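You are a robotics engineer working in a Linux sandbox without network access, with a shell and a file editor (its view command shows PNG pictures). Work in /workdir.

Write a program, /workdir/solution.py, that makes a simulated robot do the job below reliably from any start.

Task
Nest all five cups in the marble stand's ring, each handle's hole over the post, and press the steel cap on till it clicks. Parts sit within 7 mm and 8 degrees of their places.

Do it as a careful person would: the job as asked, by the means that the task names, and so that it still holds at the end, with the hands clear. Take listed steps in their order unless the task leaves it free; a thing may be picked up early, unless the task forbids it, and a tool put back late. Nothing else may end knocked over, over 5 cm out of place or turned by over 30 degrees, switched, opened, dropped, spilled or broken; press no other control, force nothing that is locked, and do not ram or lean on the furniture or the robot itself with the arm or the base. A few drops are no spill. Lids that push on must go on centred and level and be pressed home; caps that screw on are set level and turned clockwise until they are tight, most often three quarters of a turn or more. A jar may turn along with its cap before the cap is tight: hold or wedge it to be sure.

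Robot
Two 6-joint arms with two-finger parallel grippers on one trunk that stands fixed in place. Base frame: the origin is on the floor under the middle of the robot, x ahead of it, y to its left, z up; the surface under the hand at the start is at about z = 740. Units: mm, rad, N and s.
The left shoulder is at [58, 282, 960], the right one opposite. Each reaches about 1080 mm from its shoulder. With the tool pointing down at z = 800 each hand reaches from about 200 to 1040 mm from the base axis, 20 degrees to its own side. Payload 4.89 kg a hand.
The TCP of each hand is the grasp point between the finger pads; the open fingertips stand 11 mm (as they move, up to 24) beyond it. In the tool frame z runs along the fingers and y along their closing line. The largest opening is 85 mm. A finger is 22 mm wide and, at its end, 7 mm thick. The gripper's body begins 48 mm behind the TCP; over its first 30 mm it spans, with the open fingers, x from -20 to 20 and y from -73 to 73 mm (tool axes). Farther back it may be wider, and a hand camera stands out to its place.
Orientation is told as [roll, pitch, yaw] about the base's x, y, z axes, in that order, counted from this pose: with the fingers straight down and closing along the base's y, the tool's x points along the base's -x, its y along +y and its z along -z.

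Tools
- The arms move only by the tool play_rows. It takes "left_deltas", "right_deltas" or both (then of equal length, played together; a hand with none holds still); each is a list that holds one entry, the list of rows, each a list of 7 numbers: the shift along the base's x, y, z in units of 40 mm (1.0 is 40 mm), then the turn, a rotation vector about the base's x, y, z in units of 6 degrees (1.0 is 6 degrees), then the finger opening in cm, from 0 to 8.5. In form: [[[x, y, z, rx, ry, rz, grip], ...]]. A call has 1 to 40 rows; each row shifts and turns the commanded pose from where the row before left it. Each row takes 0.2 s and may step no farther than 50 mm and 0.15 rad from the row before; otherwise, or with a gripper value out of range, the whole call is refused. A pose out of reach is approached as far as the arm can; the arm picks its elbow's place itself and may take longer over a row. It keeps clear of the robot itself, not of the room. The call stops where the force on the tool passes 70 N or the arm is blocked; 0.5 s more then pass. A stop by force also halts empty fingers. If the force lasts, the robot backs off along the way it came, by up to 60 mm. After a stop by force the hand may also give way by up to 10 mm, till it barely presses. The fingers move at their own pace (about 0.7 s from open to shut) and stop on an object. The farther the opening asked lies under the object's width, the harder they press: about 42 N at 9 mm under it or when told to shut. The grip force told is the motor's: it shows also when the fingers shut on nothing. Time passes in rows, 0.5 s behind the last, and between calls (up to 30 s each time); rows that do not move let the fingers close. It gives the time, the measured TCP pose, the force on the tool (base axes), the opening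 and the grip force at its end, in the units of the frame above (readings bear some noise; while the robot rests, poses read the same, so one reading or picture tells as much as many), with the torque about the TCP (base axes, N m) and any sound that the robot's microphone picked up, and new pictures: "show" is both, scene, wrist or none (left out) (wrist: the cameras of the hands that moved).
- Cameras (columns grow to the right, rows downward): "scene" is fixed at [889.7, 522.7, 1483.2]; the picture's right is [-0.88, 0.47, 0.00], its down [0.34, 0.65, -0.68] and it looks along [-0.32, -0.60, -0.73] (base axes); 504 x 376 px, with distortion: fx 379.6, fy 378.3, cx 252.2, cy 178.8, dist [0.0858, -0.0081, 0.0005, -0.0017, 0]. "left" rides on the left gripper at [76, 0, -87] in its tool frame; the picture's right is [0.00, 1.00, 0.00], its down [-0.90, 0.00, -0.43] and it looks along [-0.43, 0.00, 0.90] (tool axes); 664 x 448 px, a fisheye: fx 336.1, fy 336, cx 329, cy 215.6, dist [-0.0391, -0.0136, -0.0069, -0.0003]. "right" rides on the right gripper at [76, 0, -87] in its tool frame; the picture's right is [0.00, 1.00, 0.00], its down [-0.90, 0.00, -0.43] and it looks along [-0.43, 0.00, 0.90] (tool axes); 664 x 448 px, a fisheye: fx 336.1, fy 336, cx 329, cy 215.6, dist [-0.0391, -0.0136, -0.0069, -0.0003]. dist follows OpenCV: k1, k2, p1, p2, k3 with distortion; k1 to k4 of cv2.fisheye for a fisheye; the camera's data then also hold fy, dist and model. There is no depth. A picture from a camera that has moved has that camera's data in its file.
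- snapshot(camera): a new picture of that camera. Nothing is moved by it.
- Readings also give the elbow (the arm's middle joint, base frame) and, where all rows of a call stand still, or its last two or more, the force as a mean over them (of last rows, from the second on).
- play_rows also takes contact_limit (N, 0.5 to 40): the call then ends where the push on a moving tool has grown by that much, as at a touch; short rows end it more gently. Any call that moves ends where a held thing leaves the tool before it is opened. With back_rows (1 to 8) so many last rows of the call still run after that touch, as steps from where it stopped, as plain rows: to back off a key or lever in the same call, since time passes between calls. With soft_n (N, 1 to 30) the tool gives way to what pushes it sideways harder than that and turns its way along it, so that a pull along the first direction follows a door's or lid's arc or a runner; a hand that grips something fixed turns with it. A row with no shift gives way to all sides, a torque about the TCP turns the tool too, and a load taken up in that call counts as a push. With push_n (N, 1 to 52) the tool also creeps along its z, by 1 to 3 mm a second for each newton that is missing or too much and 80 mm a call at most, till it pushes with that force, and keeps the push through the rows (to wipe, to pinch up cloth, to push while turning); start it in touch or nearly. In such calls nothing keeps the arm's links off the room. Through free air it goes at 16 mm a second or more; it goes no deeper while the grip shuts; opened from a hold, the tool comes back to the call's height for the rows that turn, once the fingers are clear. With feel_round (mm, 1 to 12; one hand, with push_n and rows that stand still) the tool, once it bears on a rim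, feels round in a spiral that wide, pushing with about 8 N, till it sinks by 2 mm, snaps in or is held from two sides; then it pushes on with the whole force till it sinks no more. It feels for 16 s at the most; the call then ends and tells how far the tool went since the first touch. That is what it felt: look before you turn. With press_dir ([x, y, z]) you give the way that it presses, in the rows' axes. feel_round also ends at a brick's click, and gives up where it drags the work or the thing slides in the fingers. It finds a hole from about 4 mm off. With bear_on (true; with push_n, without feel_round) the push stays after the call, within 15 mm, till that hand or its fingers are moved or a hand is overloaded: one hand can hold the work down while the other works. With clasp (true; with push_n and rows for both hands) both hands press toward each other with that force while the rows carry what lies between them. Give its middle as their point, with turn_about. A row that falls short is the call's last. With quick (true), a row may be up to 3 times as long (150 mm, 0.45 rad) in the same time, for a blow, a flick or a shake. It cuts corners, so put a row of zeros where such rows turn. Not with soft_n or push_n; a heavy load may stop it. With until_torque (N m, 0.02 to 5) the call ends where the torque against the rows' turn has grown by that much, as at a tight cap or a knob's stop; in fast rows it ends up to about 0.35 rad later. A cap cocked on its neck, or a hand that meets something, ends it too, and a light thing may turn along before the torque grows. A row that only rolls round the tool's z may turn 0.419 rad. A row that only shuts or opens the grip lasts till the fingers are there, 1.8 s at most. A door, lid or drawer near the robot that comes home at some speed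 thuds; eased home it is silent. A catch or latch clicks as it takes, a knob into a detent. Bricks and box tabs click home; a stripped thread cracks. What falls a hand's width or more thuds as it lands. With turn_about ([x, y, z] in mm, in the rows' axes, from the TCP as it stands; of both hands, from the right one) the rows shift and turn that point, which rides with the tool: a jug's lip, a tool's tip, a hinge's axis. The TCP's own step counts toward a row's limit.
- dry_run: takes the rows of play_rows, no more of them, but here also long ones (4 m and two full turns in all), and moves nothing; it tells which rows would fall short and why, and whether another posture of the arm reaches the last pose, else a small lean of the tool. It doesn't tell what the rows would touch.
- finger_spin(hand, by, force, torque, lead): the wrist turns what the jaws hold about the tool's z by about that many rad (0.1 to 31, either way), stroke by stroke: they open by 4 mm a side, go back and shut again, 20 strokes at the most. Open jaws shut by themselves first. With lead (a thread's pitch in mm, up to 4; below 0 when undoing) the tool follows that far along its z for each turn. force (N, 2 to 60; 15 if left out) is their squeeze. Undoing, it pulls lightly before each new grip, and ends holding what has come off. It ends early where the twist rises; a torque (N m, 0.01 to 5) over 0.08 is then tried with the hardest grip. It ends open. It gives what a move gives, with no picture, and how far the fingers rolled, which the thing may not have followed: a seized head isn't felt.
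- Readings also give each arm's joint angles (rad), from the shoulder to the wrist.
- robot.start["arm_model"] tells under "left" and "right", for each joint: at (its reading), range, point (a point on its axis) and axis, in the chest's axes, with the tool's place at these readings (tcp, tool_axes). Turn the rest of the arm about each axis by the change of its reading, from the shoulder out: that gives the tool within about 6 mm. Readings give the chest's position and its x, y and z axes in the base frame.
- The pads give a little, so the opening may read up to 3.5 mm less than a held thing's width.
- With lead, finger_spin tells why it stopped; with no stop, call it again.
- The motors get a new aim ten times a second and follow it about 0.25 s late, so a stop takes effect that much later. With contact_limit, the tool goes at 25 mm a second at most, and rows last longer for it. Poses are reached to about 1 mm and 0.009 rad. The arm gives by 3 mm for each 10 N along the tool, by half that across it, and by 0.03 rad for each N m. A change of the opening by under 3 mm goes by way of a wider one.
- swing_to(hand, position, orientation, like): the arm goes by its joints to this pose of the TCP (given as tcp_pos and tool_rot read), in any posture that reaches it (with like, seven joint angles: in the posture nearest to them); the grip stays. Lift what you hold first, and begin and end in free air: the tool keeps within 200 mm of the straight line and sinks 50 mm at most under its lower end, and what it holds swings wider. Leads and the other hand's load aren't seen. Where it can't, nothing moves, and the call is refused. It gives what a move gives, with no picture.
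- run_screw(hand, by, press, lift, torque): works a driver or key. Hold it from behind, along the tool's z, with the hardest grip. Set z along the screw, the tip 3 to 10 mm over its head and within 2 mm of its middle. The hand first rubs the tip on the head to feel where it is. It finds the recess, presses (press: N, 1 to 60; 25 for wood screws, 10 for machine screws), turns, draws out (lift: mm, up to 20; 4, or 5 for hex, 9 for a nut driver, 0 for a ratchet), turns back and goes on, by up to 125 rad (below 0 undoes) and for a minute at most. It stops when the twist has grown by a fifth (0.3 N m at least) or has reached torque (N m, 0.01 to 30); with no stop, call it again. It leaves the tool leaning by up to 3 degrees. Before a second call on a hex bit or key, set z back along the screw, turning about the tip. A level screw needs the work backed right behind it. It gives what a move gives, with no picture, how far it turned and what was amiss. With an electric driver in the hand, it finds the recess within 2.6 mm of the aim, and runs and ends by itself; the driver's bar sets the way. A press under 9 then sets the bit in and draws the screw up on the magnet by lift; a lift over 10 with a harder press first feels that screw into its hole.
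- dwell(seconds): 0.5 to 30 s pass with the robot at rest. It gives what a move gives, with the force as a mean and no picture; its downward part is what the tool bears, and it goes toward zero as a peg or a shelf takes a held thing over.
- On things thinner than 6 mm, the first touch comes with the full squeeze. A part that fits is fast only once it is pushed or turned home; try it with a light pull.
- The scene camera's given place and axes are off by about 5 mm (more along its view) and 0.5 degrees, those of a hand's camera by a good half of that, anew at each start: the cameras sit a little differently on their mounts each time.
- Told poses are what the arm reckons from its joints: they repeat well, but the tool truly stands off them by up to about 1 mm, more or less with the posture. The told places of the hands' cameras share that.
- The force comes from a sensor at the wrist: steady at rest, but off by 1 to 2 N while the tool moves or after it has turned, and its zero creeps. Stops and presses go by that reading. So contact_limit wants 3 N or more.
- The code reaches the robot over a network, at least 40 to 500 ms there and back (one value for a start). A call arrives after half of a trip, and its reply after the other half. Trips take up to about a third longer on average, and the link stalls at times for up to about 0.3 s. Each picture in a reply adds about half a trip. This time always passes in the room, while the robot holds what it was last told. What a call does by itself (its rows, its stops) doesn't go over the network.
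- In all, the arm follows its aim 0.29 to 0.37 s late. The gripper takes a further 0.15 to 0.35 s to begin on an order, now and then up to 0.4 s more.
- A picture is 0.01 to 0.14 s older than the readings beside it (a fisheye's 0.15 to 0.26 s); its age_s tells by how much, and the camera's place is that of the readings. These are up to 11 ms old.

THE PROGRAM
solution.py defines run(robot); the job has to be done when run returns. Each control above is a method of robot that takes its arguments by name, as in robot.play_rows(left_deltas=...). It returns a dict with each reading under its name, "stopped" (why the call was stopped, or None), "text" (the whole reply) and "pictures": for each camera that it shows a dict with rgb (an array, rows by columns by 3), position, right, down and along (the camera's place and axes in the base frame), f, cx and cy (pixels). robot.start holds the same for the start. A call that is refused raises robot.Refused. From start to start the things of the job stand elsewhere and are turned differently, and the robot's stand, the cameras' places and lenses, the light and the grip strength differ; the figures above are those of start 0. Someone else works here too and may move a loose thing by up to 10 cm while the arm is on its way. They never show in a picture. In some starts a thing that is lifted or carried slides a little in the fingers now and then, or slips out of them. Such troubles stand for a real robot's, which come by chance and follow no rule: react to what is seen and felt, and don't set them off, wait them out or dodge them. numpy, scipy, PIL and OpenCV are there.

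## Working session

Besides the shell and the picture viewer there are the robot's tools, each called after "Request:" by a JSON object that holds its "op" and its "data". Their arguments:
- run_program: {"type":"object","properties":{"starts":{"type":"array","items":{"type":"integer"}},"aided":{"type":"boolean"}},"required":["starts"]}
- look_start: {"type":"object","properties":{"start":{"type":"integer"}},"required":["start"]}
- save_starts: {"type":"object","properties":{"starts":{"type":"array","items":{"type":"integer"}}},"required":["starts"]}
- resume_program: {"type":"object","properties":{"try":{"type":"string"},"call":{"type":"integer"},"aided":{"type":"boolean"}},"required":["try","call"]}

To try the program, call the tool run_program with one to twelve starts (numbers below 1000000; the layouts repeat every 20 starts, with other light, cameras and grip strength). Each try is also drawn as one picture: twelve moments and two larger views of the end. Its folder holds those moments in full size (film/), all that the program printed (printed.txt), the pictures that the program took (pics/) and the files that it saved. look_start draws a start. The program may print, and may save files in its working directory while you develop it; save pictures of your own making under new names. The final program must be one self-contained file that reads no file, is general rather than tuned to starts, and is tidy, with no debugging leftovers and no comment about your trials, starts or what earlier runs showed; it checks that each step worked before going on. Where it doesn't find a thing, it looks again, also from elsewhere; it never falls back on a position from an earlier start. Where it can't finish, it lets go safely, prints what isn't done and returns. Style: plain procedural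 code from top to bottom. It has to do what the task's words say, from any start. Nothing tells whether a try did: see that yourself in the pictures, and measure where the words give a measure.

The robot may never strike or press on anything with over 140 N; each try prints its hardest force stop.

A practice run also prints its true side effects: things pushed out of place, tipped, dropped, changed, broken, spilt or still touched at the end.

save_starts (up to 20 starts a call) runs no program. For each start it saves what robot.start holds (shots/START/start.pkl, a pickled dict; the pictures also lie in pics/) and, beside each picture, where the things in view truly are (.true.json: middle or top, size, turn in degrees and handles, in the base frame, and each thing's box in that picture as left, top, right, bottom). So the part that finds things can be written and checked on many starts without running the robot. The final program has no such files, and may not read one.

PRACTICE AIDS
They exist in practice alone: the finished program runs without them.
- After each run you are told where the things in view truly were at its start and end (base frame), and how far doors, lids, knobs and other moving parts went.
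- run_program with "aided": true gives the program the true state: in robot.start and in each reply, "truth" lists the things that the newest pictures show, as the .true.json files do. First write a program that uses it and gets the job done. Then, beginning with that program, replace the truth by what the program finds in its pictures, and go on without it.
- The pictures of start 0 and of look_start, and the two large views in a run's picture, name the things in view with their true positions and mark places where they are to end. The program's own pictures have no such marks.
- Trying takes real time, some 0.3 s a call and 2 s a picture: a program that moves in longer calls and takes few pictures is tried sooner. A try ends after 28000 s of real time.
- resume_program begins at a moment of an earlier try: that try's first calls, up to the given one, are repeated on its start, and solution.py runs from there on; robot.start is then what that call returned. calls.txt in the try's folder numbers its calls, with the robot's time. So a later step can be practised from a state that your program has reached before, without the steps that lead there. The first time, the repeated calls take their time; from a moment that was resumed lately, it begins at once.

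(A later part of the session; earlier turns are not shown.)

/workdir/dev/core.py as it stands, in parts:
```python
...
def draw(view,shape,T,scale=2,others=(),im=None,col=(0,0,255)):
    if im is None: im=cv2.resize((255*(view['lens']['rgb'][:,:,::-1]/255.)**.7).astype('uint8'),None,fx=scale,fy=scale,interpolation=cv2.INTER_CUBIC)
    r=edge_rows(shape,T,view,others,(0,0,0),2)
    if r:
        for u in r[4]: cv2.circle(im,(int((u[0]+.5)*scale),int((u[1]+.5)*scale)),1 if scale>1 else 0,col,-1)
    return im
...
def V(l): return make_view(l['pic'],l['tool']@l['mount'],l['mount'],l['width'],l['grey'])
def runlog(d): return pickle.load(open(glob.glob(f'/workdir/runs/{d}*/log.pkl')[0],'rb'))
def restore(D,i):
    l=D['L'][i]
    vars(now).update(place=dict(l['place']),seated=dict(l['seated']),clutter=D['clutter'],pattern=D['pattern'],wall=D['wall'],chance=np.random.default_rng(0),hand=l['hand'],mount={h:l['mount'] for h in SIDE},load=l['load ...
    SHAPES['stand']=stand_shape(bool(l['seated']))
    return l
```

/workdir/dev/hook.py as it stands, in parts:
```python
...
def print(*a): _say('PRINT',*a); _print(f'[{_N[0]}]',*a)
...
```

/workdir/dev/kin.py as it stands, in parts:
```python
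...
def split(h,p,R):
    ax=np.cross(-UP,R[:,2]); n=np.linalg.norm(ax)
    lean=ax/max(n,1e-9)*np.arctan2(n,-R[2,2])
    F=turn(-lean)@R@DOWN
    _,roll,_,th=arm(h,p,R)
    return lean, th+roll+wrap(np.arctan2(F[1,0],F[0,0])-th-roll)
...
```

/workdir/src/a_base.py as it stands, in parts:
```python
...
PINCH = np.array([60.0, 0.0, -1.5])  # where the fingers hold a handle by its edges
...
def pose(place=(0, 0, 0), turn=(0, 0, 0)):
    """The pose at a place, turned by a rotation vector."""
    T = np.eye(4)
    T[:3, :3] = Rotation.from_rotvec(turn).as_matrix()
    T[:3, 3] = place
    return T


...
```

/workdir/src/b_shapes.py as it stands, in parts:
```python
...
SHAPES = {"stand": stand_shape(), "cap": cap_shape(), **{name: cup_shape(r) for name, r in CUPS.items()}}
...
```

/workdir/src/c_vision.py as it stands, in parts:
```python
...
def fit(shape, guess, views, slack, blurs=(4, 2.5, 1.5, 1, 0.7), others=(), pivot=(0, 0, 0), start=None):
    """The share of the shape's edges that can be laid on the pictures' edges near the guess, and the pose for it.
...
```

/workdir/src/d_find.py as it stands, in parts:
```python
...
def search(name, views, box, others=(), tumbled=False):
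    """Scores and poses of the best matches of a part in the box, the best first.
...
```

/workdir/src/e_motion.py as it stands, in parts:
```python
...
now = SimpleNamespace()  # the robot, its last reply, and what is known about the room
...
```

```bash
cd /workdir && cat src/a_base.py src/b_shapes.py src/c_vision.py src/d_find.py
```

```text
"""Nest five measuring cups on the marble stand and press the steel cap onto its post."""
from contextlib import suppress
from types import SimpleNamespace

import cv2
import numpy as np
from scipy.spatial.transform import Rotation

# Lengths are in mm and angles in rad. A pose is a 4x4 matrix.
TABLE, NEAR_EDGE = 740.0, 260.0
X, Y, Z = np.eye(3)
SIDE = {"left": 1, "right": -1}

# A cup's frame is in the middle of its rim, with x along the handle and z out of the cup.
CUPS = {"black": 45.5, "blue": 40.0, "purple": 33.0, "pink": 24.5, "white": 18.0}  # outer radii, largest first
CUP_HEIGHT, WALL, FLOOR, HANDLE_WIDE, HOLE_X = 46.0, 3.0, 4.0, 14.0, 85.8
PINCH = np.array([60.0, 0.0, -1.5])  # where the fingers hold a handle by its edges
# The stand's frame is in the middle of its ring, on top of the slab, with x toward the post.
SLAB_THICK, POST_HEIGHT = 18.0, 77.0
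# The cap's frame is in the middle of its top, with z out of the top.
CAP_HEIGHT, HEAD_R, NECK_R, CAP_SEAT = 24.0, 11.6, 8.5, 90.0


# ---------------------------------------------------------------- geometry

def pose(place=(0, 0, 0), turn=(0, 0, 0)):
    """The pose at a place, turned by a rotation vector."""
    T = np.eye(4)
    T[:3, :3] = Rotation.from_rotvec(turn).as_matrix()
    T[:3, 3] = place
    return T


def rotvec(T):
    return Rotation.from_matrix(T[:3, :3]).as_rotvec()


def carry(T, points):
    """Points of a frame, as seen from the frame that its pose is given in; T may be many poses."""
    return np.asarray(points, float) @ T[..., :3, :3].swapaxes(-1, -2) + (T[..., None, :3, 3] if T.ndim > 2 else T[:3, 3])


def spins(count):
    """Turns about z, evenly spread over the circle."""
    return np.array([pose(turn=2 * np.pi * k / count * Z) for k in range(count)])


def unit(v):
    return v / (np.linalg.norm(v, axis=-1, keepdims=True) + 1e-9)


def wrap(angle):
    return (angle + np.pi) % (2 * np.pi) - np.pi


def heading(T):
    return np.arctan2(T[1, 0], T[0, 0])


def tilt(T):
    return np.arccos(np.clip(T[..., 2, 2], -1, 1))


def tip_reach(opening):
    """How far the fingertips stand beyond the TCP."""
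    return np.sqrt(57.15 ** 2 - (opening / 2 - 5) ** 2) - 32


inv, norm = np.linalg.inv, np.linalg.norm


# ---------------------------------------------------------------- shapes
# A shape holds edges (point, tangent, the normals of the two faces that meet there), which of them
# show as creases and not only against the background, cylinders, and the walls and discs that hide things.

def circle(radius, spacing, x=0.0):
    n = max(12, int(2 * np.pi * radius / spacing))
    a = (np.arange(n) + 0.5) * 2 * np.pi / n
    return np.stack([x + radius * np.cos(a), radius * np.sin(a)], 1)


def border(xy, z, face_a, face_b):
    """Edges along an anticlockwise outline. A face is given by its normal as (outward, upward)."""
    along = unit(np.gradient(np.c_[xy, 0 * xy[:, 0]], axis=0))
    out = np.cross(along, Z)
    return np.stack([np.c_[xy, z + 0 * xy[:, 0]], along] + [o * out + u * Z for o, u in (face_a, face_b)], 1)


def resample(xy, spacing):
    run = np.r_[0, np.cumsum(norm(np.diff(xy, axis=0), axis=1))]
    at = np.arange(spacing / 2, run[-1], spacing)
    return np.stack([np.interp(at, run, xy[:, 0]), np.interp(at, run, xy[:, 1])], 1)


def make_shape(creases, outlines, skin=(), middle=(0, 0, 0), cylinders=(), walls=(), discs=(), split=None):
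    edges = np.concatenate(creases + outlines).astype(np.float32)
    return dict(edges=edges, crease=np.arange(len(edges)) < sum(map(len, creases)), skin=np.array(skin, np.float32),
                middle=np.array(middle, float), cylinders=cylinders, walls=walls, discs=discs, split=split)


def cup_shape(r):
    spacing = 2 + r / 15
    rim = circle(r - 0.3, spacing)
    rim = rim[(rim[:, 0] < 0) | (abs(rim[:, 1]) > HANDLE_WIDE / 2 + 1)]
    a = np.linspace(-1.9, 0, 12)
    half = np.vstack([[[r + 1, -6.9], [70, -6.9]], np.c_[85.6 + 10.3 * np.cos(a), 10.3 * np.sin(a)]])
    handle, hole = resample(np.vstack([half, half[-2::-1] * [1, -1]]), 2.5), circle(4.9, 2, 85.6)
    creases = [border(rim, 0, UP, OUT), border(circle(r - WALL, spacing), 0, UP, IN),
               border(circle(r - 3.3, 2 * spacing), FLOOR + 0.2 - CUP_HEIGHT, UP, UP)]
    outlines = [border(circle(r - 0.6, spacing), 1.3 - CUP_HEIGHT, DOWN, OUT),
                border(handle, -0.2, UP, OUT), border(handle, -2.2, DOWN, OUT),
                border(hole, -0.2, UP, IN), border(hole, -2.2, DOWN, IN)]
    skin = [(*p, z) for z in (-6, -40) for p in circle(r - 6, 99)[::2]] + [(x, 0, -1) for x in (r + 2, 77, 93)]
    return make_shape(creases, outlines, skin, (0, 0, -CUP_HEIGHT / 2), [(0, r - 0.4, 3 - CUP_HEIGHT, -3)],
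                      [(r - WALL / 2, -CUP_HEIGHT, 0)], [(r - WALL / 2, FLOOR / 2 - CUP_HEIGHT)], r + 2)


def without_handle(cup):
    edges, skin = (norm(points[:, :2], axis=1) < cup["split"] - 1 for points in (cup["edges"][:, 0], cup["skin"]))
    return dict(cup, edges=cup["edges"][edges], crease=cup["crease"][edges], skin=cup["skin"][skin], split=None)


def stand_shape(filled=False):
    a = np.linspace(0, np.pi / 2, 8)
    corners = [np.c_[28 + 64.8 * sx + 20 * np.cos(a + k * np.pi / 2), 35.85 * sy + 20 * np.sin(a + k * np.pi / 2)]
               for k, (sx, sy) in enumerate(((1, 1), (-1, 1), (-1, -1), (1, -1)))]
    slab = resample(np.vstack(corners + [corners[0][:1]]), 5)
    creases = [border(slab, -0.7, UP, OUT), border(circle(52.1, 5), 3.9, UP, OUT), border(circle(48.5, 5), 3.9, UP, IN)]
    outlines = [border(slab, 2 - SLAB_THICK, DOWN, OUT), border(circle(3, 1.5, HOLE_X), POST_HEIGHT - 0.8, UP, OUT)]
    post = [(HOLE_X, 3.45, z, z + 21) for z in (3, 27, 51)]
    skin = [(x, y, 0) for x in ((65, 80, 95) if filled else (-35, 0, 35, 65, 95)) for y in (-35, -25, 25, 35)]
    cups = ([(46, 0, CUP_HEIGHT + 2)], [(46, CUP_HEIGHT)]) if filled else ()
    return make_shape(creases, outlines, skin, (28, 0, 0), post, *cups)


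def cap_shape():
    bevel, head = (0.7, 0.7), circle(HEAD_R, 2)
    outlines = [border(circle(9.3, 2), 0, UP, bevel), border(head, -2.6, bevel, OUT), border(head, -9.5, DOWN, OUT),
                border(circle(NECK_R, 2), -CAP_HEIGHT, DOWN, OUT)]
    skin = [(0, 0, -2)] + [(*p, -2) for p in circle(5, 99)[::3]]
    return make_shape([], outlines, skin, (0, 0, -8), [(0, HEAD_R, -9.5, -2.6), (0, NECK_R, 1 - CAP_HEIGHT, -11)],
                      [(HEAD_R - 0.6, -9, -3), (NECK_R - 1, 1 - CAP_HEIGHT, -3)], [(HEAD_R - 0.6, -5)])


def gripper_shape():
    """Straight edges of the open gripper that its camera sees against the room, in the tool's frame."""
    lines = np.array([[(-11, 42.65, 7), (-11, 42.6, -22)], [(5, 42.6, 11.45), (-7, 42.6, 11.4)],
                      [(11, 48.3, 7.95), (11, 43, 7.85)], [(16.75, 30.95, -46.85), (16.75, 23.2, -55.95)],
                      [(17.3, 38.85, -55.75), (17.3, 32.3, -63.4)], [(12.05, 73.25, -43), (12.05, 70.75, -62.45)],
                      [(10.45, 14.25, -48.27), (10.45, 8.25, -48.27)], [(10.45, 6.1, -48.75), (10.45, 1.15, -50.1)]])
    return make_shape([np.stack([np.linspace(a, b, 10), *(np.tile(v, (10, 1)) for v in (unit(b - a), -Z, -Z))], 1)
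                       for a, b in np.vstack([lines, lines * [1, -1, 1]])], [])


UP, DOWN, OUT, IN = (0, 1), (0, -1), (1, 0), (-1, 0)
SHAPES = {"stand": stand_shape(), "cap": cap_shape(), **{name: cup_shape(r) for name, r in CUPS.items()}}


def hidden(shape, points, eye):
    """Which points the shape's walls and discs hide from the eye; all is in the shape's frame."""
    (x, y, z), (dx, dy, dz) = np.moveaxis(points, -1, 0), np.moveaxis(eye - points, -1, 0)
    hide = np.zeros(x.shape, bool)
    a, b = dx * dx + dy * dy + 1e-6, x * dx + y * dy
    for r, low, high in shape["walls"]:
        square = b * b - a * (x * x + y * y - r * r)
        root = np.sqrt(abs(square))
        for t in ((-b - root) / a, (-b + root) / a):
            hide |= (square > 0) & (t > 0) & (abs(z + t * dz - (low + high) / 2) < (high - low) / 2)
    for r, level in shape["discs"]:
        t = (level - z) / (dz + 1e-6)
        hide |= (t > 0) & ((x + t * dx) ** 2 + (y + t * dy) ** 2 < r * r)
    return hide


def contour(shape, eyes, stride=1):
    """Points and tangents of the shape's edges, and which of them show, for each eye in the shape's frame."""
    edges, eyes = shape["edges"][::stride], eyes.astype(np.float32)
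    facing = sum((eyes @ edges[:, k].T > (edges[:, 0] * edges[:, k]).sum(1)).astype(int) for k in (2, 3))
    shows = [(facing == 1) | (facing == 2) & shape["crease"][::stride]]
    points, tangents = ([np.broadcast_to(edges[:, k], (len(eyes), len(edges), 3))] for k in (0, 1))
    for x, r, low, high in shape["cylinders"]:
        far = np.hypot(eyes[:, 0] - x, eyes[:, 1])[:, None]
        z = np.repeat(np.linspace(low, high, max(2, int((high - low) / 3 / stride))), 2)
        a = np.arctan2(eyes[:, 1], eyes[:, 0] - x)[:, None] + np.arccos(np.minimum(1, r / far)) * (-1) ** np.arange(len(z))
        points.append(np.stack([x + r * np.cos(a), r * np.sin(a), z + 0 * a], -1))
        tangents.append(np.broadcast_to(Z, points[-1].shape))
        shows.append((far > r + 10) | np.zeros(a.shape, bool))
    points, tangents = (np.concatenate(v, 1, dtype=np.float32) for v in (points, tangents))
    return points, tangents, np.concatenate(shows, 1) & ~hidden(shape, points, eyes[:, None])


# ---------------------------------------------------------------- pictures

SIGHT = 520.0  # a camera is trusted up to this distance
HUES = {"blue": 2.05, "purple": 1.03, "pink": 0.36}


def camera_pose(picture):
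    T = np.eye(4)
    T[:3, :3] = Rotation.from_matrix(np.c_[picture["right"], picture["down"], picture["along"]]).as_matrix()
    T[:3, 3] = picture["position"]
    return T


def project(lens, q):
    """Pixels of points that are given in a fisheye camera's frame."""
    r = np.hypot(q[..., 0], q[..., 1]) + 1e-6
    t = np.minimum(np.arctan2(r, q[..., 2]), 1.3)
    k, t2 = [float(v) for v in lens["dist"]], t * t
    d = t * (1 + t2 * (k[0] + t2 * (k[1] + t2 * (k[2] + t2 * k[3])))) / r
    return np.stack([q[..., 0] * d * lens["f"] + lens["cx"], q[..., 1] * d * lens["fy"] + lens["cy"]], -1)


def sample(image, pixels, how=cv2.INTER_LINEAR):
    return cv2.remap(image, pixels.astype(np.float32), None, how)


def blur(image, sigma):
    return cv2.GaussianBlur(image, (0, 0), sigma)


def gripper_mask(lens, mount, opening):
    """Where in its picture a hand's camera sees the room, and not the gripper or the lens's rim."""
    v, u = np.indices(lens["rgb"].shape[:2])
    mask = (np.hypot(u - lens["cx"], v - lens["cy"]) < 340).astype(np.uint8)
    if opening is not None:
        y, z = opening / 2, tip_reach(opening)
        parts = [[(11, y, z), (11, y + 7, z), (7, y + 13, z - 13), (11, y, z - 38), (11, y + 14, z - 38)],
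                 [(20, y + 2, z - 37), (20, y + 26, z - 42), (20, y + 33, z - 55), (20, 75, -80), (20, 6, -80)],
                 [(11, 0, -47), (11, 15, -47), (30, 25, -66), (38, 25, -80), (38, 0, -80)]]
        for part in parts:
            for side in (1, -1):
                corners = np.vstack([np.array(part) * [x, side, 1] for x in (1, -1)])
                hull = cv2.convexHull(project(lens, carry(inv(mount), corners)).round().astype(np.int32))
                cv2.fillConvexPoly(mask, hull, 0)
    return cv2.erode(mask, np.ones((5, 5)), borderValue=0).astype(np.float32)


def tones(rgb):
    """Redness, blueness and brightness, on a logarithmic scale."""
    r, g, b = np.moveaxis(np.log(rgb + np.float32(10)), -1, 0)
    return np.stack([r - g, b - g, (r + g + b) / 3], -1)


def grey_of(pictures):
    """The tones that grey has in a camera, judged from the wooden table top."""
    t = np.vstack([tones(p["rgb"][:250:3, 60:-60:3]).reshape(-1, 3) for p in pictures])
    warm = t[:, 0] - t[:, 1]
    wood = t[(warm > np.percentile(warm, 60)) & (t[:, 2] > np.percentile(t[:, 2], 30))]
    return (np.median(wood, 0) + [-0.16, 0.31, 0]).astype(np.float32)


def ramp(x, zero, one):
    return np.clip((x - zero) / (one - zero), 0, 1)


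def colour_map(view, name):
    """How well each pixel has the colour of the named part, from 0 to 1."""
    red, blue, bright = np.moveaxis(view["tones"], -1, 0)
    strength = np.hypot(red, blue)
    if name in HUES:
        return ramp(strength, 0.1, 0.22) * ramp(abs(wrap(np.arctan2(blue, red) - HUES[name])), 0.5, 0.3)
    if name == "cap":  # steel mirrors its surroundings, so a small knot of edges stands in for its colour
        busy, mm = norm(view["grain"], axis=2), view["lens"]["f"] / (view["eye"][2, 3] - TABLE + 30)
        return ramp(blur(busy, 7 * mm) - blur(busy, 22 * mm), -0.02, 0.13)
    if name == "black":
        return ramp(strength, 0.4, 0.25) * ramp(bright, -0.3, -0.7)
    return ramp(strength, 0.26, 0.14) * (ramp(bright, -0.5, -0.2) if name == "stand" else ramp(bright, -1.3, -0.8))


def make_view(picture, eye, mount, opening, grey=0):
    """A picture with its camera's pose, and the maps that shapes are matched against."""
    rgb = blur(picture["rgb"].astype(np.float32), 0.6)
    gx, gy = cv2.Scharr(rgb, -1, 1, 0) / 32, cv2.Scharr(rgb, -1, 0, 1) / 32
    faint = (1.5 + 0.03 * blur(rgb.mean(2), 3)) ** 2
    xx, xy, yy = ((a * b).sum(2) for a, b in ((gx, gx), (gx, gy), (gy, gy)))
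    grain = np.dstack([xx - yy, 2 * xy]) / (xx + yy + 2 * faint)[..., None]
    return dict(lens=picture, eye=eye, tones=tones(rgb) - grey, gx=gx, gy=gy, faint=faint, grain=grain,
                open=gripper_mask(picture, mount, opening))


def edge_marks(view, pixels, normals, reach):
    """Offsets and strengths (0 to 1) of the picture's edges along the normals through the pixels."""
    steps = np.arange(-reach, reach + 0.1, 0.5)
    at = pixels[:, None] + steps[:, None] * normals[:, None]
    gx, gy = (sample(view[g], at, cv2.INTER_CUBIC) for g in ("gx", "gy"))
    nx, ny = normals[:, None, :1], normals[:, None, 1:]
    across, along = ((gx * nx + gy * ny) ** 2).sum(2), ((gx * ny - gy * nx) ** 2).sum(2)
    before, here, after = across[:, :-2], across[:, 1:-1], across[:, 2:]
    peak = (here > before) & (here >= after)
    offsets = steps[1:-1] + peak * 0.25 * (before - after) / np.minimum(before - 2 * here + after, -1e-6)
    return offsets, peak * (across / (across + 6 * along + sample(view["faint"], at) + 0.1))[:, 1:-1]


def groups(shape, points):
    """Body and handle count as two groups of edges, and a match has to meet both."""
    handle = points[..., 0] > (shape["split"] or -np.inf)
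    return np.stack([handle, ~handle if shape["split"] else handle])


def edge_rows(shape, T, view, others, pivot, reach):
    """For the edges that the view shows: how their pixels move with the pose, and the marks near them."""
    to_camera = inv(view["eye"]) @ T
    points, tangents, shows = (v[0] for v in contour(shape, inv(to_camera)[None, :3, 3]))
    pixel = lambda p: project(view["lens"], carry(to_camera, p))
    for other, at in others:
        shows &= ~hidden(other, carry(inv(at) @ T, points), carry(inv(at), view["eye"][:3, 3]))
    shows &= sample(view["open"], pixel(points)[None])[0] > 0.99
    if shows.sum() < 8:
        return None
    points, tangents = points[shows], tangents[shows]
    pixels = pixel(points)
    normals = unit(pixel(points + 0.1 * tangents) - pixels)[:, ::-1] * [1, -1]
    push = np.stack([((pixel(points + 0.1 * axis) - pixels) * normals).sum(1) * 10 for axis in (X, Y, Z)], 1)
    return (np.c_[push, np.cross(points - pivot, push)], *edge_marks(view, pixels, normals, reach), points, pixels, normals)


def fit(shape, guess, views, slack, blurs=(4, 2.5, 1.5, 1, 0.7), others=(), pivot=(0, 0, 0), start=None):
    """The share of the shape's edges that can be laid on the pictures' edges near the guess, and the pose for it.

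    slack tells how far the guess may be off along and about the shape's axes, turning about the pivot."""
    slack, about = np.array(slack, float), pose(pivot)
    T, score = guess if start is None else start, 0.0
    for sigma in blurs:
        rows = [r for r in (edge_rows(shape, T, v, others, pivot, 2 + np.ceil(2.5 * sigma)) for v in views) if r]
        if not rows:
            return 0.0, T
        J, offsets, strengths, points = (np.concatenate([r[k] for r in rows]) for k in range(4))
        off = inv(guess @ about) @ T @ about
        J, step = J * slack, np.zeros(6)
        for _ in range(4):
            weights = strengths * np.exp(-0.5 * ((offsets - (J @ step)[:, None]) / sigma) ** 2)
            total = weights.sum(1)
            trusted = J.T * (total / (total + 0.2) / (1 + sigma) ** 2)
            aim = (weights * offsets).sum(1) / (total + 1e-9)
            step = np.linalg.solve(trusted @ J + np.eye(6), trusted @ aim - np.r_[off[:3, 3], rotvec(off)] / slack)
        T = T @ about @ pose(*(step * slack).reshape(2, 3)) @ inv(about)
        member = groups(shape, points)
        score = np.sqrt(np.prod(member @ weights.max(1) / (member.sum(1) + 3)))
    return score, T


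def rate(shape, poses, views, tolerance, colour=None, stride=3):
    """A quick measure, for many poses at once, of how well the shape matches the views within tolerance (mm)."""
    (met, count), (painted, spots) = np.zeros((2, 2, len(poses))), np.zeros((2, len(poses)))
    for view in views:
        M = (inv(view["eye"]) @ poses).astype(np.float32)
        middles = M[:, :3, :3] @ shape["middle"] + M[:, :3, 3]
        far = norm(middles, axis=1)
        near = np.flatnonzero((far < SIGHT) & (middles[:, 2] > 0.5 * far))
        if not len(near):
            continue
        sigma = tolerance * view["lens"]["f"] / np.median(far[near])
        maps = np.dstack([blur(view["grain"], sigma) * np.hypot(1, 0.9 * sigma), view["open"]])
        paint = colour and colour_map(view, colour)
        for part in np.array_split(near, len(near) // 500 + 1):
            turn, place, weight = M[part, :3, :3].transpose(0, 2, 1), M[part, None, :3, 3], (300 / far[part]) ** 2
            points, tangents, shows = contour(shape, -(place @ M[part, :3, :3])[:, 0], stride)
            q = points @ turn + place
            pixels = project(view["lens"], q)
            tx, ty = np.moveaxis(project(view["lens"], q + tangents @ turn) - pixels, -1, 0)
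            a, b, clear = np.moveaxis(sample(maps, pixels), -1, 0)
            agree = (a * (ty * ty - tx * tx) - 2 * b * tx * ty) / (tx * tx + ty * ty + 1e-9)
            member = groups(shape, points) & shows
            met[:, part] += weight * (member * (np.minimum(agree, 1) * clear)).sum(2)
            count[:, part] += weight * (member * (0.2 + 0.8 * clear)).sum(2)
            if colour:
                pixels = project(view["lens"], shape["skin"] @ turn + place)
                clear = sample(view["open"], pixels)
                painted[part] += weight * (sample(paint, pixels) * clear).sum(1)
                spots[part] += weight * clear.sum(1)
    return np.sqrt(np.maximum(met / (count + 1), 0.01).prod(0)) * (painted / (spots + 0.1) if colour else 1)


def shifts(*spans):
    """All combinations of shifts along x, y, z and turns about x, y, z, as poses."""
    grid = np.stack(np.meshgrid(*spans, *[[0]] * (6 - len(spans)), indexing="ij"), -1).reshape(-1, 6)
    poses = np.tile(np.eye(4), (len(grid), 1, 1))
    poses[:, :3, 3], poses[:, :3, :3] = grid[:, :3], Rotation.from_rotvec(grid[:, 3:]).as_matrix()
    return poses


def calibrate(pictures):
    """The camera's true pose in the tool's frame, from where its pictures show the open fingers."""
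    shape, steps = gripper_shape(), np.arange(-11, 11.5)
    given = camera_pose(dict(right=Y, down=(-0.9028, 0, -0.43), along=(-0.43, 0, 0.9028), position=(76.2, 0, -86.7)))
    views, tried = [make_view(picture, given, given, None) for picture in pictures], shifts(steps, steps, steps)
    _, T = fit(shape, pose(), views, (3, 3, 3, 0.005, 0.005, 0.005), (3, 2, 1.5, 1, 0.7, 0.7), pivot=given[:3, 3],
               start=tried[np.argmax(rate(shape, tried, views, 0.7))])
    return inv(T) @ given


# ---------------------------------------------------------------- finding things

def resting(name, T, level=TABLE + 2):
    """The pose moved up or down till the part's lowest point is at that level."""
    return pose((level - carry(T, SHAPES[name]["edges"][:, 0])[:, 2].min()) * Z) @ T


def lies(name):
    """The ways that a part can lie on the table, with its middle over the origin."""
    turns = [pose()]
    if name == "cap":
        turns += [pose(turn=lean * Y) for lean in (1.35, np.pi / 2, np.pi)]
    elif name in CUPS:
        droop = pose(turn=np.arcsin((CUPS[name] - 10) / HOLE_X) * Y)
        turns += [pose(turn=np.arctan2(43, 96 - CUPS[name]) * Y), droop @ pose(turn=np.pi / 2 * X),
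                  droop @ pose(turn=-np.pi / 2 * X), pose(turn=np.pi * X)]
    return [resting(name, T @ pose(-SHAPES[name]["middle"])) for T in turns]


def middle(name, T):
    return carry(T, SHAPES[name]["middle"])


def apart(name, A, B):
    """How far (mm) a part's points lie from each other in two poses; the cap is the same all round."""
    points = np.array([(0, 0, 0), (0, 0, -CAP_HEIGHT)] if name == "cap" else [(0, 0, 0), (0, 0, -40), (HOLE_X, 0, 0)])
    return norm(points @ (A - B)[..., :3, :3].swapaxes(-1, -2) + (A - B)[..., None, :3, 3], axis=-1).max(-1)


def best_few(name, poses, scores, count, gap):
    """The best poses that lie farther than gap from each other."""
    poses, kept = poses[np.argsort(-scores)[:100 * count]], []
    while len(poses) and len(kept) < count:
        kept.append(poses[0])
        poses = poses[apart(name, poses, poses[0]) > gap]
    return np.array(kept)


def jiggle(name, poses, count, size):
    """Poses scattered round each of the poses by about size (mm)."""
    steps = np.random.default_rng(0).normal(size=(count, 6)) * size * (np.arange(count) > 0)[:, None]
    steps *= {"stand": (1, 1, 0, 0, 0, 0.015), "cap": (1, 1, 0.5, 0.04, 0.04, 0.05)}.get(name, (1, 1, 0.5, 0.02, 0.02, 0.02))
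    moved = np.repeat(poses[:, None], count, 1)
    moved[..., :3, :3] = Rotation.from_rotvec(steps[:, 3:]).as_matrix() @ moved[..., :3, :3]
    moved[..., :3, 3] += steps[:, :3] + (poses[:, None] - moved)[..., :3, :3] @ SHAPES[name]["middle"]
    return moved


def likely_places(name, views, box, spacing, levels):
    """Places in the box (x from, x to, y from, y to) where the views show the part's colour, with edges close by."""
    xs, ys = np.arange(max(box[0], NEAR_EDGE), box[1], spacing), np.arange(*box[2:], spacing)
    places = np.stack(np.meshgrid(xs, ys, levels), -1).reshape(len(ys), -1, 3)
    total = count = 0
    for view in views:
        q = carry(inv(view["eye"]), places)
        paint = colour_map(view, name)
        if name in ("white", "stand"):
            paint = paint * ramp(blur(norm(view["grain"], axis=2), 6), 0.08, 0.2)
        pixels = project(view["lens"], q)
        weight = sample(view["open"], pixels) * (norm(q, axis=2) < SIGHT)
        total, count = total + weight * sample(blur(paint, 2), pixels), count + weight
    return places[total / (count + 0.01) > 0.4]


def painted(name, T, views, others):
    """How well a part at that pose has its colour in the views, from 0 to 1."""
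    skin, right, spots = SHAPES[name]["skin"], 0, 0
    for view in views:
        q = carry(inv(view["eye"]) @ T, skin)
        pixels = project(view["lens"], q)[None]
        clear = sample(view["open"], pixels)
        for other, at in others:
            clear = clear * ~hidden(other, carry(inv(at) @ T, skin), carry(inv(at), view["eye"][:3, 3]))
        right, spots = right + (clear * sample(colour_map(view, name), pixels)).sum(), spots + clear.sum()
    return ramp(right / (spots + 1), 0.1, 0.7)


def shiny(T, views):
    """How much a cap at that pose gleams, from 0 to 1; on plain ground, where edges seldom match by chance, up to 2."""
    marks, radii = [], np.r_[1:11, 19:31:1.5]
    for view in views:
        q = carry(inv(view["eye"]), middle("cap", T))
        across = unit(np.cross(q, Y))
        pixels = project(view["lens"], q + radii[:, None, None] * (circle(1, 0.13) @ [across, unit(np.cross(q, across))]))
        clear = sample(view["open"], pixels) > 0.99
        within, beside = clear & (radii < HEAD_R)[:, None], clear & (radii > HEAD_R)[:, None]
        if norm(q) < SIGHT and within.mean() > 0.45 and beside.mean() > 0.13:
            bright, busy = sample(view["tones"], pixels)[..., 2], norm(sample(view["grain"], pixels), axis=2)
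            marks.append((bright[within].max() - np.percentile(bright[beside], 80), busy[beside].mean()))
    gleam, busy = np.mean(marks, 0) if marks else (0, 1)
    return (0.6 + 0.4 * ramp(gleam, 0.05, 0.28)) * (2 - ramp(busy, 0.15, 0.45)) * ramp(len(marks), -2, 2)


def judge(name, guess, views, others=()):
    """Fit the part from a guess; gives its score and pose."""
    shape, slack = SHAPES[name], (5, 5, 5, 0.15, 0.15, 0.15)
    if name == "stand":
        slack = (8, 8, 2, 0.01, 0.01, 0.1)
    elif name == "cap" and tilt(guess) < 0.4:
        guess, slack = pose(middle(name, guess) - shape["middle"]), (5, 5, 4, 0.03, 0.03, 0.03)
    views = [view for view in views if norm(view["eye"][:3, 3] - guess[:3, 3]) < SIGHT]
    score, T = fit(shape, guess, views, slack, others=others, pivot=shape["middle"])
    return score * (shiny(T, views) if name == "cap" else painted(name, T, views, others)), T


def placed(turns, places):
    """Each of the poses shifted by each of the places."""
    poses = np.tile(turns, (len(places), 1, 1))
    poses[:, :3, 3] += np.repeat(places, len(turns), 0)
    return poses


def search(name, views, box, others=(), tumbled=False):
    """Scores and poses of the best matches of a part in the box, the best first.

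    The part is taken to lie on the table or, if tumbled, any way up and perhaps on top of something."""
    shape, (size, stride) = SHAPES[name], (2.0, 2) if name == "cap" else (4.0, 6)
    places = likely_places(name, views, box, 2.2 * size, TABLE + np.arange(15, 90 if tumbled else 16, 2.2 * size))
    if not len(places):
        return []
    if tumbled:
        turns = [spin @ pose(turn=lean * Y) @ pose(-shape["middle"])
                 for lean in np.linspace(0, np.pi, 9) for spin in spins(1 + int(15 * np.sin(lean)))]
        poses = placed(turns, places[now.chance.permutation(len(places))[:4000]])
        if name in CUPS:
            poses = poses[np.argsort(-rate(without_handle(shape), poses, views, size, name, stride))[:1000]]
            poses = (poses[:, None] @ spins(30)).reshape(-1, 4, 4)
    else:
        turns = [spin @ T for T in lies(name) for spin in spins(36 if name != "cap" else 1 if abs(T[2, 2]) > 0.9 else 12)]
        poses = placed(turns, places * [1, 1, 0])
    poses = best_few(name, poses, rate(shape, poses, views, size, name, stride), 200 if name == "cap" else 60, 3 * size)
    for scale, count in ((0.7, 40), (0.4, 20), (0.25, 12)):
        tried = jiggle(name, poses, 80, scale * size * 1.2)
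        scores = rate(shape, tried.reshape(-1, 4, 4), views, max(0.8, scale * size), name, 2).reshape(len(poses), -1)
        poses = tried[np.arange(len(poses)), scores.argmax(1)]
        poses = best_few(name, poses, scores.max(1) * [shiny(T, views) if name == "cap" else 1 for T in poses], count, 3 * size)
    return sorted((judge(name, T, views, others) for T in poses), key=lambda found: -found[0])
```

```bash
cd /workdir && cat > dev/t50.py <<'E'
exec(open('/workdir/dev/core.py').read())
D=runlog('015_start73')
ims=[]
for i in (41,42,43,44):
    l=D['L'][i]; v=V(l); print(i,l['n'],l['tool'][:3,3],l['truth'].get('stand',{}).get('centre'),{k:(t['centre'],t['tilt']) for k,t in l['truth'].items() if k in('purple','blue','black')})
    if l['load']: im=draw(v,SHAPES['purple'],l['tool']@l['load']['pose'],1)
    else: im=draw(v,SHAPES['purple'],pose((0,0,0)),1)
    ims.append(im)
cv2.imwrite('/workdir/dev/o.png',np.vstack([np.hstack(ims[:2]),np.hstack(ims[2:])]))
l=restore(D,43); v=V(l)
load=now.load; tool=l['tool']; shape,T=SHAPES['purple'],tool@load.pose
print(fit(shape,T,[v],(3, 0.5, 3, 0.05, 0.1, 0.02),pivot=PINCH)[0])
E
python dev/t50.py
```

```text
41 156 [681.3  82.9 887.5] [655.0, 76.0, 788.0] {'black': ([653.0, 75.0, 781.0], 0), 'blue': ([656.0, 76.0, 785.0], 0), 'purple': ([660.0, 77.0, 849.0], 0)}
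42 159 [680.   83.1 856.1] [655.0, 76.0, 788.0] {'black': ([653.0, 75.0, 781.0], 0), 'blue': ([656.0, 76.0, 785.0], 0), 'purple': ([659.0, 77.0, 818.0], 0)}
43 162 [681.2  83.  833.3] [655.0, 76.0, 788.0] {'black': ([653.0, 75.0, 781.0], 0), 'blue': ([657.0, 76.0, 785.0], 0), 'purple': ([660.0, 77.0, 795.0], 1)}
44 174 [420.1 -61.3 869.3] [462.0, -47.0, 788.0] {'black': ([460.0, -50.0, 781.0], 0), 'blue': ([459.0, -50.0, 819.0], 22), 'purple': ([432.0, -36.0, 815.0], 22)}
0.31654366612394425
```

View /workdir/dev/o.png

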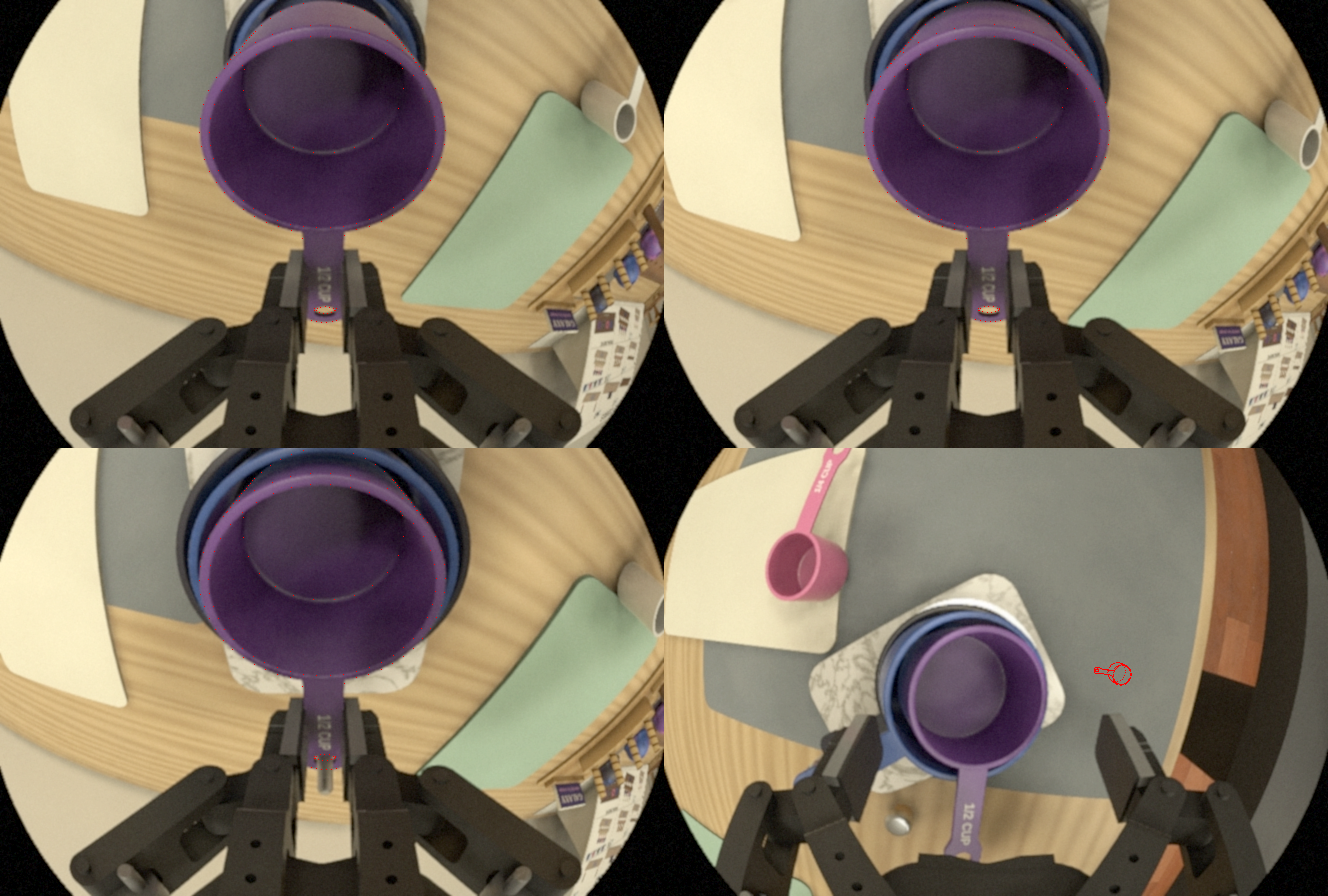

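```bash
cd /workdir && grep -n -B8 -A14 "does not lie" runs/015_start82/log.txt | cut -c1-190; echo; for f in runs/01[2-5]*/log.txt; do grep -A1 "follow stand \[[0-9]*, " $f | grep misfit | sed "s|^|$(basename $(dirname $f)) |"; done > /tmp/mis.txt; python - <<'E'
import re,numpy as np,collections
d=collections.defaultdict(list)
for l in open('/tmp/mis.txt'):
    if '015_start73' in l: continue
    m=re.search(r'misfit (\w+) \[(.*)\]',l); v=list(map(float,m[2].split())); d[m[1]].append(v)
    if v[0]>2.5 or v[1]>3.5 or abs(v[2])>1.8: print(l.strip())
for k,v in d.items():
    v=np.array(v); print(k,len(v),np.percentile(v,[0,5,50,95,100],axis=0).T.round(1).tolist())
E
```

```text
46-[122 t307]  follow purple [30, 31, 32] True [0.73, 0.73] [890.3, 294.5, 789.2] h-26.1 t7.5 ERR [0.4, -1.2, -0.3] truth h-26.0 t8
47-[124 t312]  follow purple [30, 31, 32, 33] True [0.65, 0.7] [890.3, 294.6, 789.5] h-26.1 t7.7 ERR [0.3, -1.0, -0.1] truth h-26.0 t8
48-[127 t317] NEST
49-[130 t323]  hold 34 [0.59, 0.59, 0.37, 0.59] inhand [54.7, -0.1, -8.0] [0.2, 22.5, -0.0] ERR [-0.4, -0.6, 0.1] truth h-87.0 t1 rel [85.7, 125.0, 60.3]
50-[130 t323]  follow stand [34] True [0.33, 0.53] [728.5, 79.4, 758.0] h-86.5 t0.0 ERR [0.2, -1.5, -0.5] truth h-87.0 t0
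51-[132 t326]  hold 35 [0.53, 0.53, 0.34, 0.32] inhand [54.7, -0.1, -8.2] [0.1, 22.6, -0.0] ERR [0.5, -0.6, 0.3] truth h-86.0 t0 rel [85.4, 0.7, 60.2]
52-[135 t331]  hold 36 [0.52, 0.52, 0.34, 0.33] inhand [54.7, -0.0, -8.2] [0.3, 22.7, 0.1] ERR [0.2, 0.2, 0.3] truth h-87.0 t0 rel [85.7, -0.3, 30.2]
53-[137 t332]    call left [731.6, 25.5, 833.5] F [-0.4, -0.4, 0.6] w 14.1 {'contact_limit': 4} ['stopped in row 14 (left hand): the force on the tool changed by as muc']
54:[138 t337] PRINT purple: it does not lie in the fingers as it should
55-[138 t337] SET_DOWN
56-[142 t347]    call left [526.6, 47.3, 810.8] F [-0.1, 0.2, -0.9] w 14.1 {'contact_limit': 4} ['stopped in row 14 (left hand): the force on the tool changed by as muc']
57-[150 t366] match purple [38, 39] 0.56 [482.0, 23.0, 789.3] h30.4 t0.8 ERR [0.2, -0.7, -0.6] truth h30.0 t0 2s
58-[150 t366]  misfit purple [191.9 252.8 -22.1]
59-[150 t366] PLAN purple left size 14.0 seats True cost 0.0 lean 1/0 target [728.5, 79.5, 812.0] h-86.5 t0.0 0.3s
60-[153 t377]  follow purple [38, 39, 40] True [0.73, 0.61] [482.0, 23.1, 789.3] h30.4 t1.0 ERR [0.2, -0.5, -0.4] truth h30.0 t0
61-[155 t382]  follow purple [38, 39, 40, 41] True [0.69, 0.61] [482.2, 23.1, 789.7] h30.4 t0.8 ERR [0.2, -0.6, -0.2] truth h30.0 t0
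62-[158 t387] NEST
63-[161 t396]  hold 42 [0.62, 0.62, 0.62, 0.41] inhand [60.0, -0.1, 14.6] [0.9, 0.9, -0.1] ERR [0.0, -0.3, 0.2] truth h-87.0 t1 rel [86.6, -125.1, 58.8]
64-[161 t396]  follow stand [42] True [0.45, 0.54] [728.5, 79.6, 758.2] h-86.9 t0.1 ERR [-0.0, -1.3, -0.2] truth h-87.0 t0
65-[163 t399]  hold 43 [0.58, 0.58, 0.58, 0.39] inhand [60.0, -0.1, 14.5] [1.0, 0.8, -0.0] ERR [-0.1, -0.8, 0.7] truth h-87.0 t1 rel [84.8, -0.2, 60.4]
66-[166 t404]  hold 44 [0.62, 0.62, 0.62, 0.61] inhand [60.0, -0.0, 14.5] [1.1, 0.9, 0.0] ERR [-0.4, -1.2, 0.4] truth h-87.0 t1 rel [86.3, 0.4, 30.0]
67-[171 t409]    call left [731.2, 20.0, 857.5] F [-0.3, 0.4, 1.2] w 14.1 {'contact_limit': 4} ['stopped in row 3 (left hand): the force on the tool changed by as much']
68-[172 t411]  hold 45 [0.64, 0.64, 0.64, 0.42] inhand [60.0, -0.1, 14.5] [0.9, 0.9, -0.0] ERR [0.0, -0.9, -0.0] truth h-86.0 t1 rel [85.8, 0.1, 29.8]

013_start68 [626 t1805]  misfit cap [ 0.4  0.1 -2.2]
013_start80 [363 t961]  misfit cap [ 0.3  0.2 -2.5]
015_start70 [293 t681]  misfit cap [ 0.4  0.5 -2.6]
015_start72 [305 t771]  misfit cap [ 0.5  0.3 -1.9]
015_start74 [261 t648]  misfit cap [ 0.2  0.4 -2.2]
015_start78 [281 t756]  misfit cap [ 0.2  0.2 -2. ]
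015_start82 [363 t907]  misfit cap [ 0.3  0.  -2.1]
015_start83 [350 t892]  misfit cap [ 0.1  0.3 -2.4]
015_start97 [276 t706]  misfit cap [ 0.5  0.4 -2.1]
black 17 [[0.2, 0.3, 0.7, 1.2, 1.2], [0.2, 0.3, 0.7, 1.1, 1.2], [-0.9, -0.9, -0.7, -0.4, -0.2]]
blue 17 [[0.6, 0.8, 1.3, 1.6, 1.6], [0.8, 0.9, 1.3, 1.6, 1.7], [-1.2, -1.0, -0.6, -0.3, -0.1]]
purple 17 [[0.3, 0.6, 1.2, 1.4, 1.5], [0.6, 0.7, 1.2, 1.4, 1.5], [-1.2, -1.0, -0.4, -0.1, 0.0]]
pink 17 [[0.6, 0.9, 1.2, 1.7, 1.8], [0.6, 0.8, 1.6, 2.0, 2.2], [-0.8, -0.8, -0.3, 0.1, 0.1]]
white 16 [[0.6, 0.6, 1.1, 1.4, 1.5], [0.9, 0.9, 1.4, 1.5, 1.6], [-0.6, -0.6, -0.4, 0.4, 0.4]]
cap 9 [[0.1, 0.1, 0.3, 0.5, 0.5], [0.0, 0.0, 0.3, 0.5, 0.5], [-2.6, -2.6, -2.2, -1.9, -1.9]]
```

```bash
cd /workdir && tail -22 runs/015_start78/log.txt | cut -c1-260; grep "follow stand" runs/015_start78/log.txt | cut -c1-160
```

```text
[234 t626]  misfit white [ 1.3  1.5 -0.4]
[243 t652] match cap [62, 63, 64] 0.86 [555.8, -64.2, 762.5] h-0.0 t0.7 ERR [-0.2, -0.3, -1.5] truth h-26.0 t0 0s
[243 t652]  misfit cap [138.7 138.5 -84.9]
[243 t652] PLAN cap right size 23.2 seats True cost 0.2 lean 1/0 target [651.0, 36.8, 847.0] h-18.9 t0.3 0.2s
[248 t672]  follow cap [62, 63, 64, 65] True [0.4, 0.41] [555.6, -64.1, 762.5] h-100.0 t0.7 ERR [-0.3, -0.2, -1.5] truth h-26.0 t0
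[250 t677]  follow cap [62, 63, 64, 65, 66] True [0.36, 0.39] [555.3, -64.2, 762.5] h-100.0 t1.0 ERR [-0.5, -0.2, -1.5] truth h-26.0 t0
[253 t684] PUT_CAP_ON
[256 t692]  hold 67 [0.54, 0.39, 0.33, 0.53] inhand [0.0, 0.2, 8.2] [0.4, 0.6, -0.3] ERR [-0.5, -0.3, -1.3] truth h55.0 t1 rel [-0.8, -0.4, 36.8]
[256 t692]  follow stand [67] True [0.54, 0.56] [568.9, 64.6, 757.7] h-19.0 t0.3 ERR [-0.4, -0.6, -1.0] truth h-19.0 t0
[258 t696]  hold 68 [0.49, 0.29, 0.23, 0.25] inhand [0.5, 0.1, 7.4] [0.8, 0.7, -0.3] ERR [-1.3, -0.3, -0.1] truth h55.0 t1 rel [-0.9, -0.2, -4.3]
[262 t703]   settle off [ 0.7 -0.   0.5]
[263 t703]    call right [650.8, 36.6, 865.0] F [-0.8, 0.2, 0.1] w 23.2 {'contact_limit': 4} ['stopped in row 6 (right hand): the force on the tool changed by as muc']
[264 t705]    call right [648.1, 31.9, 855.4] F [0.5, 0.0, 1.1] w 23.2 {'push_n': 10, 'feel_round': 4, 'press_dir': [0, 0, -1]} ['stopped in row 4 (right hand): it sank and bears again, or is held from two sides; the commanded pose is now the measured one']
[265 t715]  hold 69 [0.4, 0.23, 0.25, 0.19] inhand [0.9, 0.1, 7.0] [0.7, 0.2, -0.3] ERR [-1.2, 0.4, 0.4] truth h55.0 t1 rel [-0.8, -4.6, -22.9]
[265 t715]  misfit cap [4.7 5.2 1.1]
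[267 t719] PRESS_CAP
[270 t724]    call right [647.4, 32.4, 871.9] F [-0.3, -0.7, 0.9] w 0.0 {'contact_limit': 4} ['stopped in row 12 (right hand): the force on the tool changed by as mu']
[271 t727]    call right [647.6, 32.2, 870.4] F [-2.4, 0.0, 15.6] w 0.0 {'push_n': 15, 'press_dir': [0, 0, -1]} ['heard: snap']
[281 t756] match cap [70, 71, 72] 0.74 [649.4, 32.1, 845.6] h0.0 t0.3 ERR [-0.6, 0.2, -1.4] truth h55.0 t0 0s
[281 t756]  follow stand [70, 71, 72] True [0.44, 0.52] [568.8, 62.2, 758.0] h-20.5 t0.3 ERR [0.2, -0.6, -0.7] truth h-20.0 t0
[281 t756]  misfit cap [ 0.2  0.2 -2. ]
[283 t766] PRINT The five cups are nested and the cap has clicked home.
[32 t111]  follow stand [6, 7] True [0.46, 0.64] [569.3, 64.5, 757.7] h-18.9 t0.3 ERR [-0.0, -0.6, -0.9] truth h-19.0 t0
[52 t172]  follow stand [12] True [0.67, 0.69] [569.3, 64.9, 758.0] h-19.1 t0.3 ERR [-0.1, -0.3, -0.7] truth h-19.0 t0
[72 t210]  follow stand [16, 17] True [0.41, 0.45] [569.0, 64.8, 757.7] h-19.0 t0.1 ERR [-0.4, -0.4, -0.9] truth h-19.0 t0
[111 t319]  follow stand [26] True [0.63, 0.65] [570.0, 64.1, 757.3] h-18.6 t0.2 ERR [0.6, -0.9, -1.3] truth h-19.0 t0
[127 t352]  follow stand [30, 31] True [0.52, 0.56] [569.4, 64.7, 757.3] h-18.9 t0.3 ERR [0.0, -0.4, -1.3] truth h-19.0 t0
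[144 t395]  follow stand [36] True [0.61, 0.63] [570.1, 64.1, 757.1] h-18.8 t0.3 ERR [0.7, -1.0, -1.5] truth h-19.0 t0
[162 t431]  follow stand [40, 41] True [0.53, 0.55] [569.6, 64.6, 757.4] h-18.9 t0.3 ERR [0.2, -0.5, -1.2] truth h-19.0 t0
[182 t487]  follow stand [46] True [0.59, 0.61] [569.0, 64.7, 758.0] h-19.1 t0.3 ERR [-0.4, -0.5, -0.7] truth h-19.0 t0
[198 t529]  follow stand [50, 51] True [0.5, 0.55] [569.1, 64.7, 757.8] h-19.1 t0.2 ERR [-0.4, -0.4, -0.8] truth h-19.0 t0
[218 t593]  follow stand [56] True [0.6, 0.62] [569.7, 64.0, 757.0] h-18.8 t0.3 ERR [0.4, -1.1, -1.6] truth h-19.0 t0
[234 t626]  follow stand [60, 61] True [0.27, 0.51] [569.5, 64.6, 757.3] h-18.9 t0.3 ERR [0.1, -0.5, -1.3] truth h-19.0 t0
[256 t692]  follow stand [67] True [0.54, 0.56] [568.9, 64.6, 757.7] h-19.0 t0.3 ERR [-0.4, -0.6, -1.0] truth h-19.0 t0
[281 t756]  follow stand [70, 71, 72] True [0.44, 0.52] [568.8, 62.2, 758.0] h-20.5 t0.3 ERR [0.2, -0.6, -0.7] truth h-20.0 t0
```

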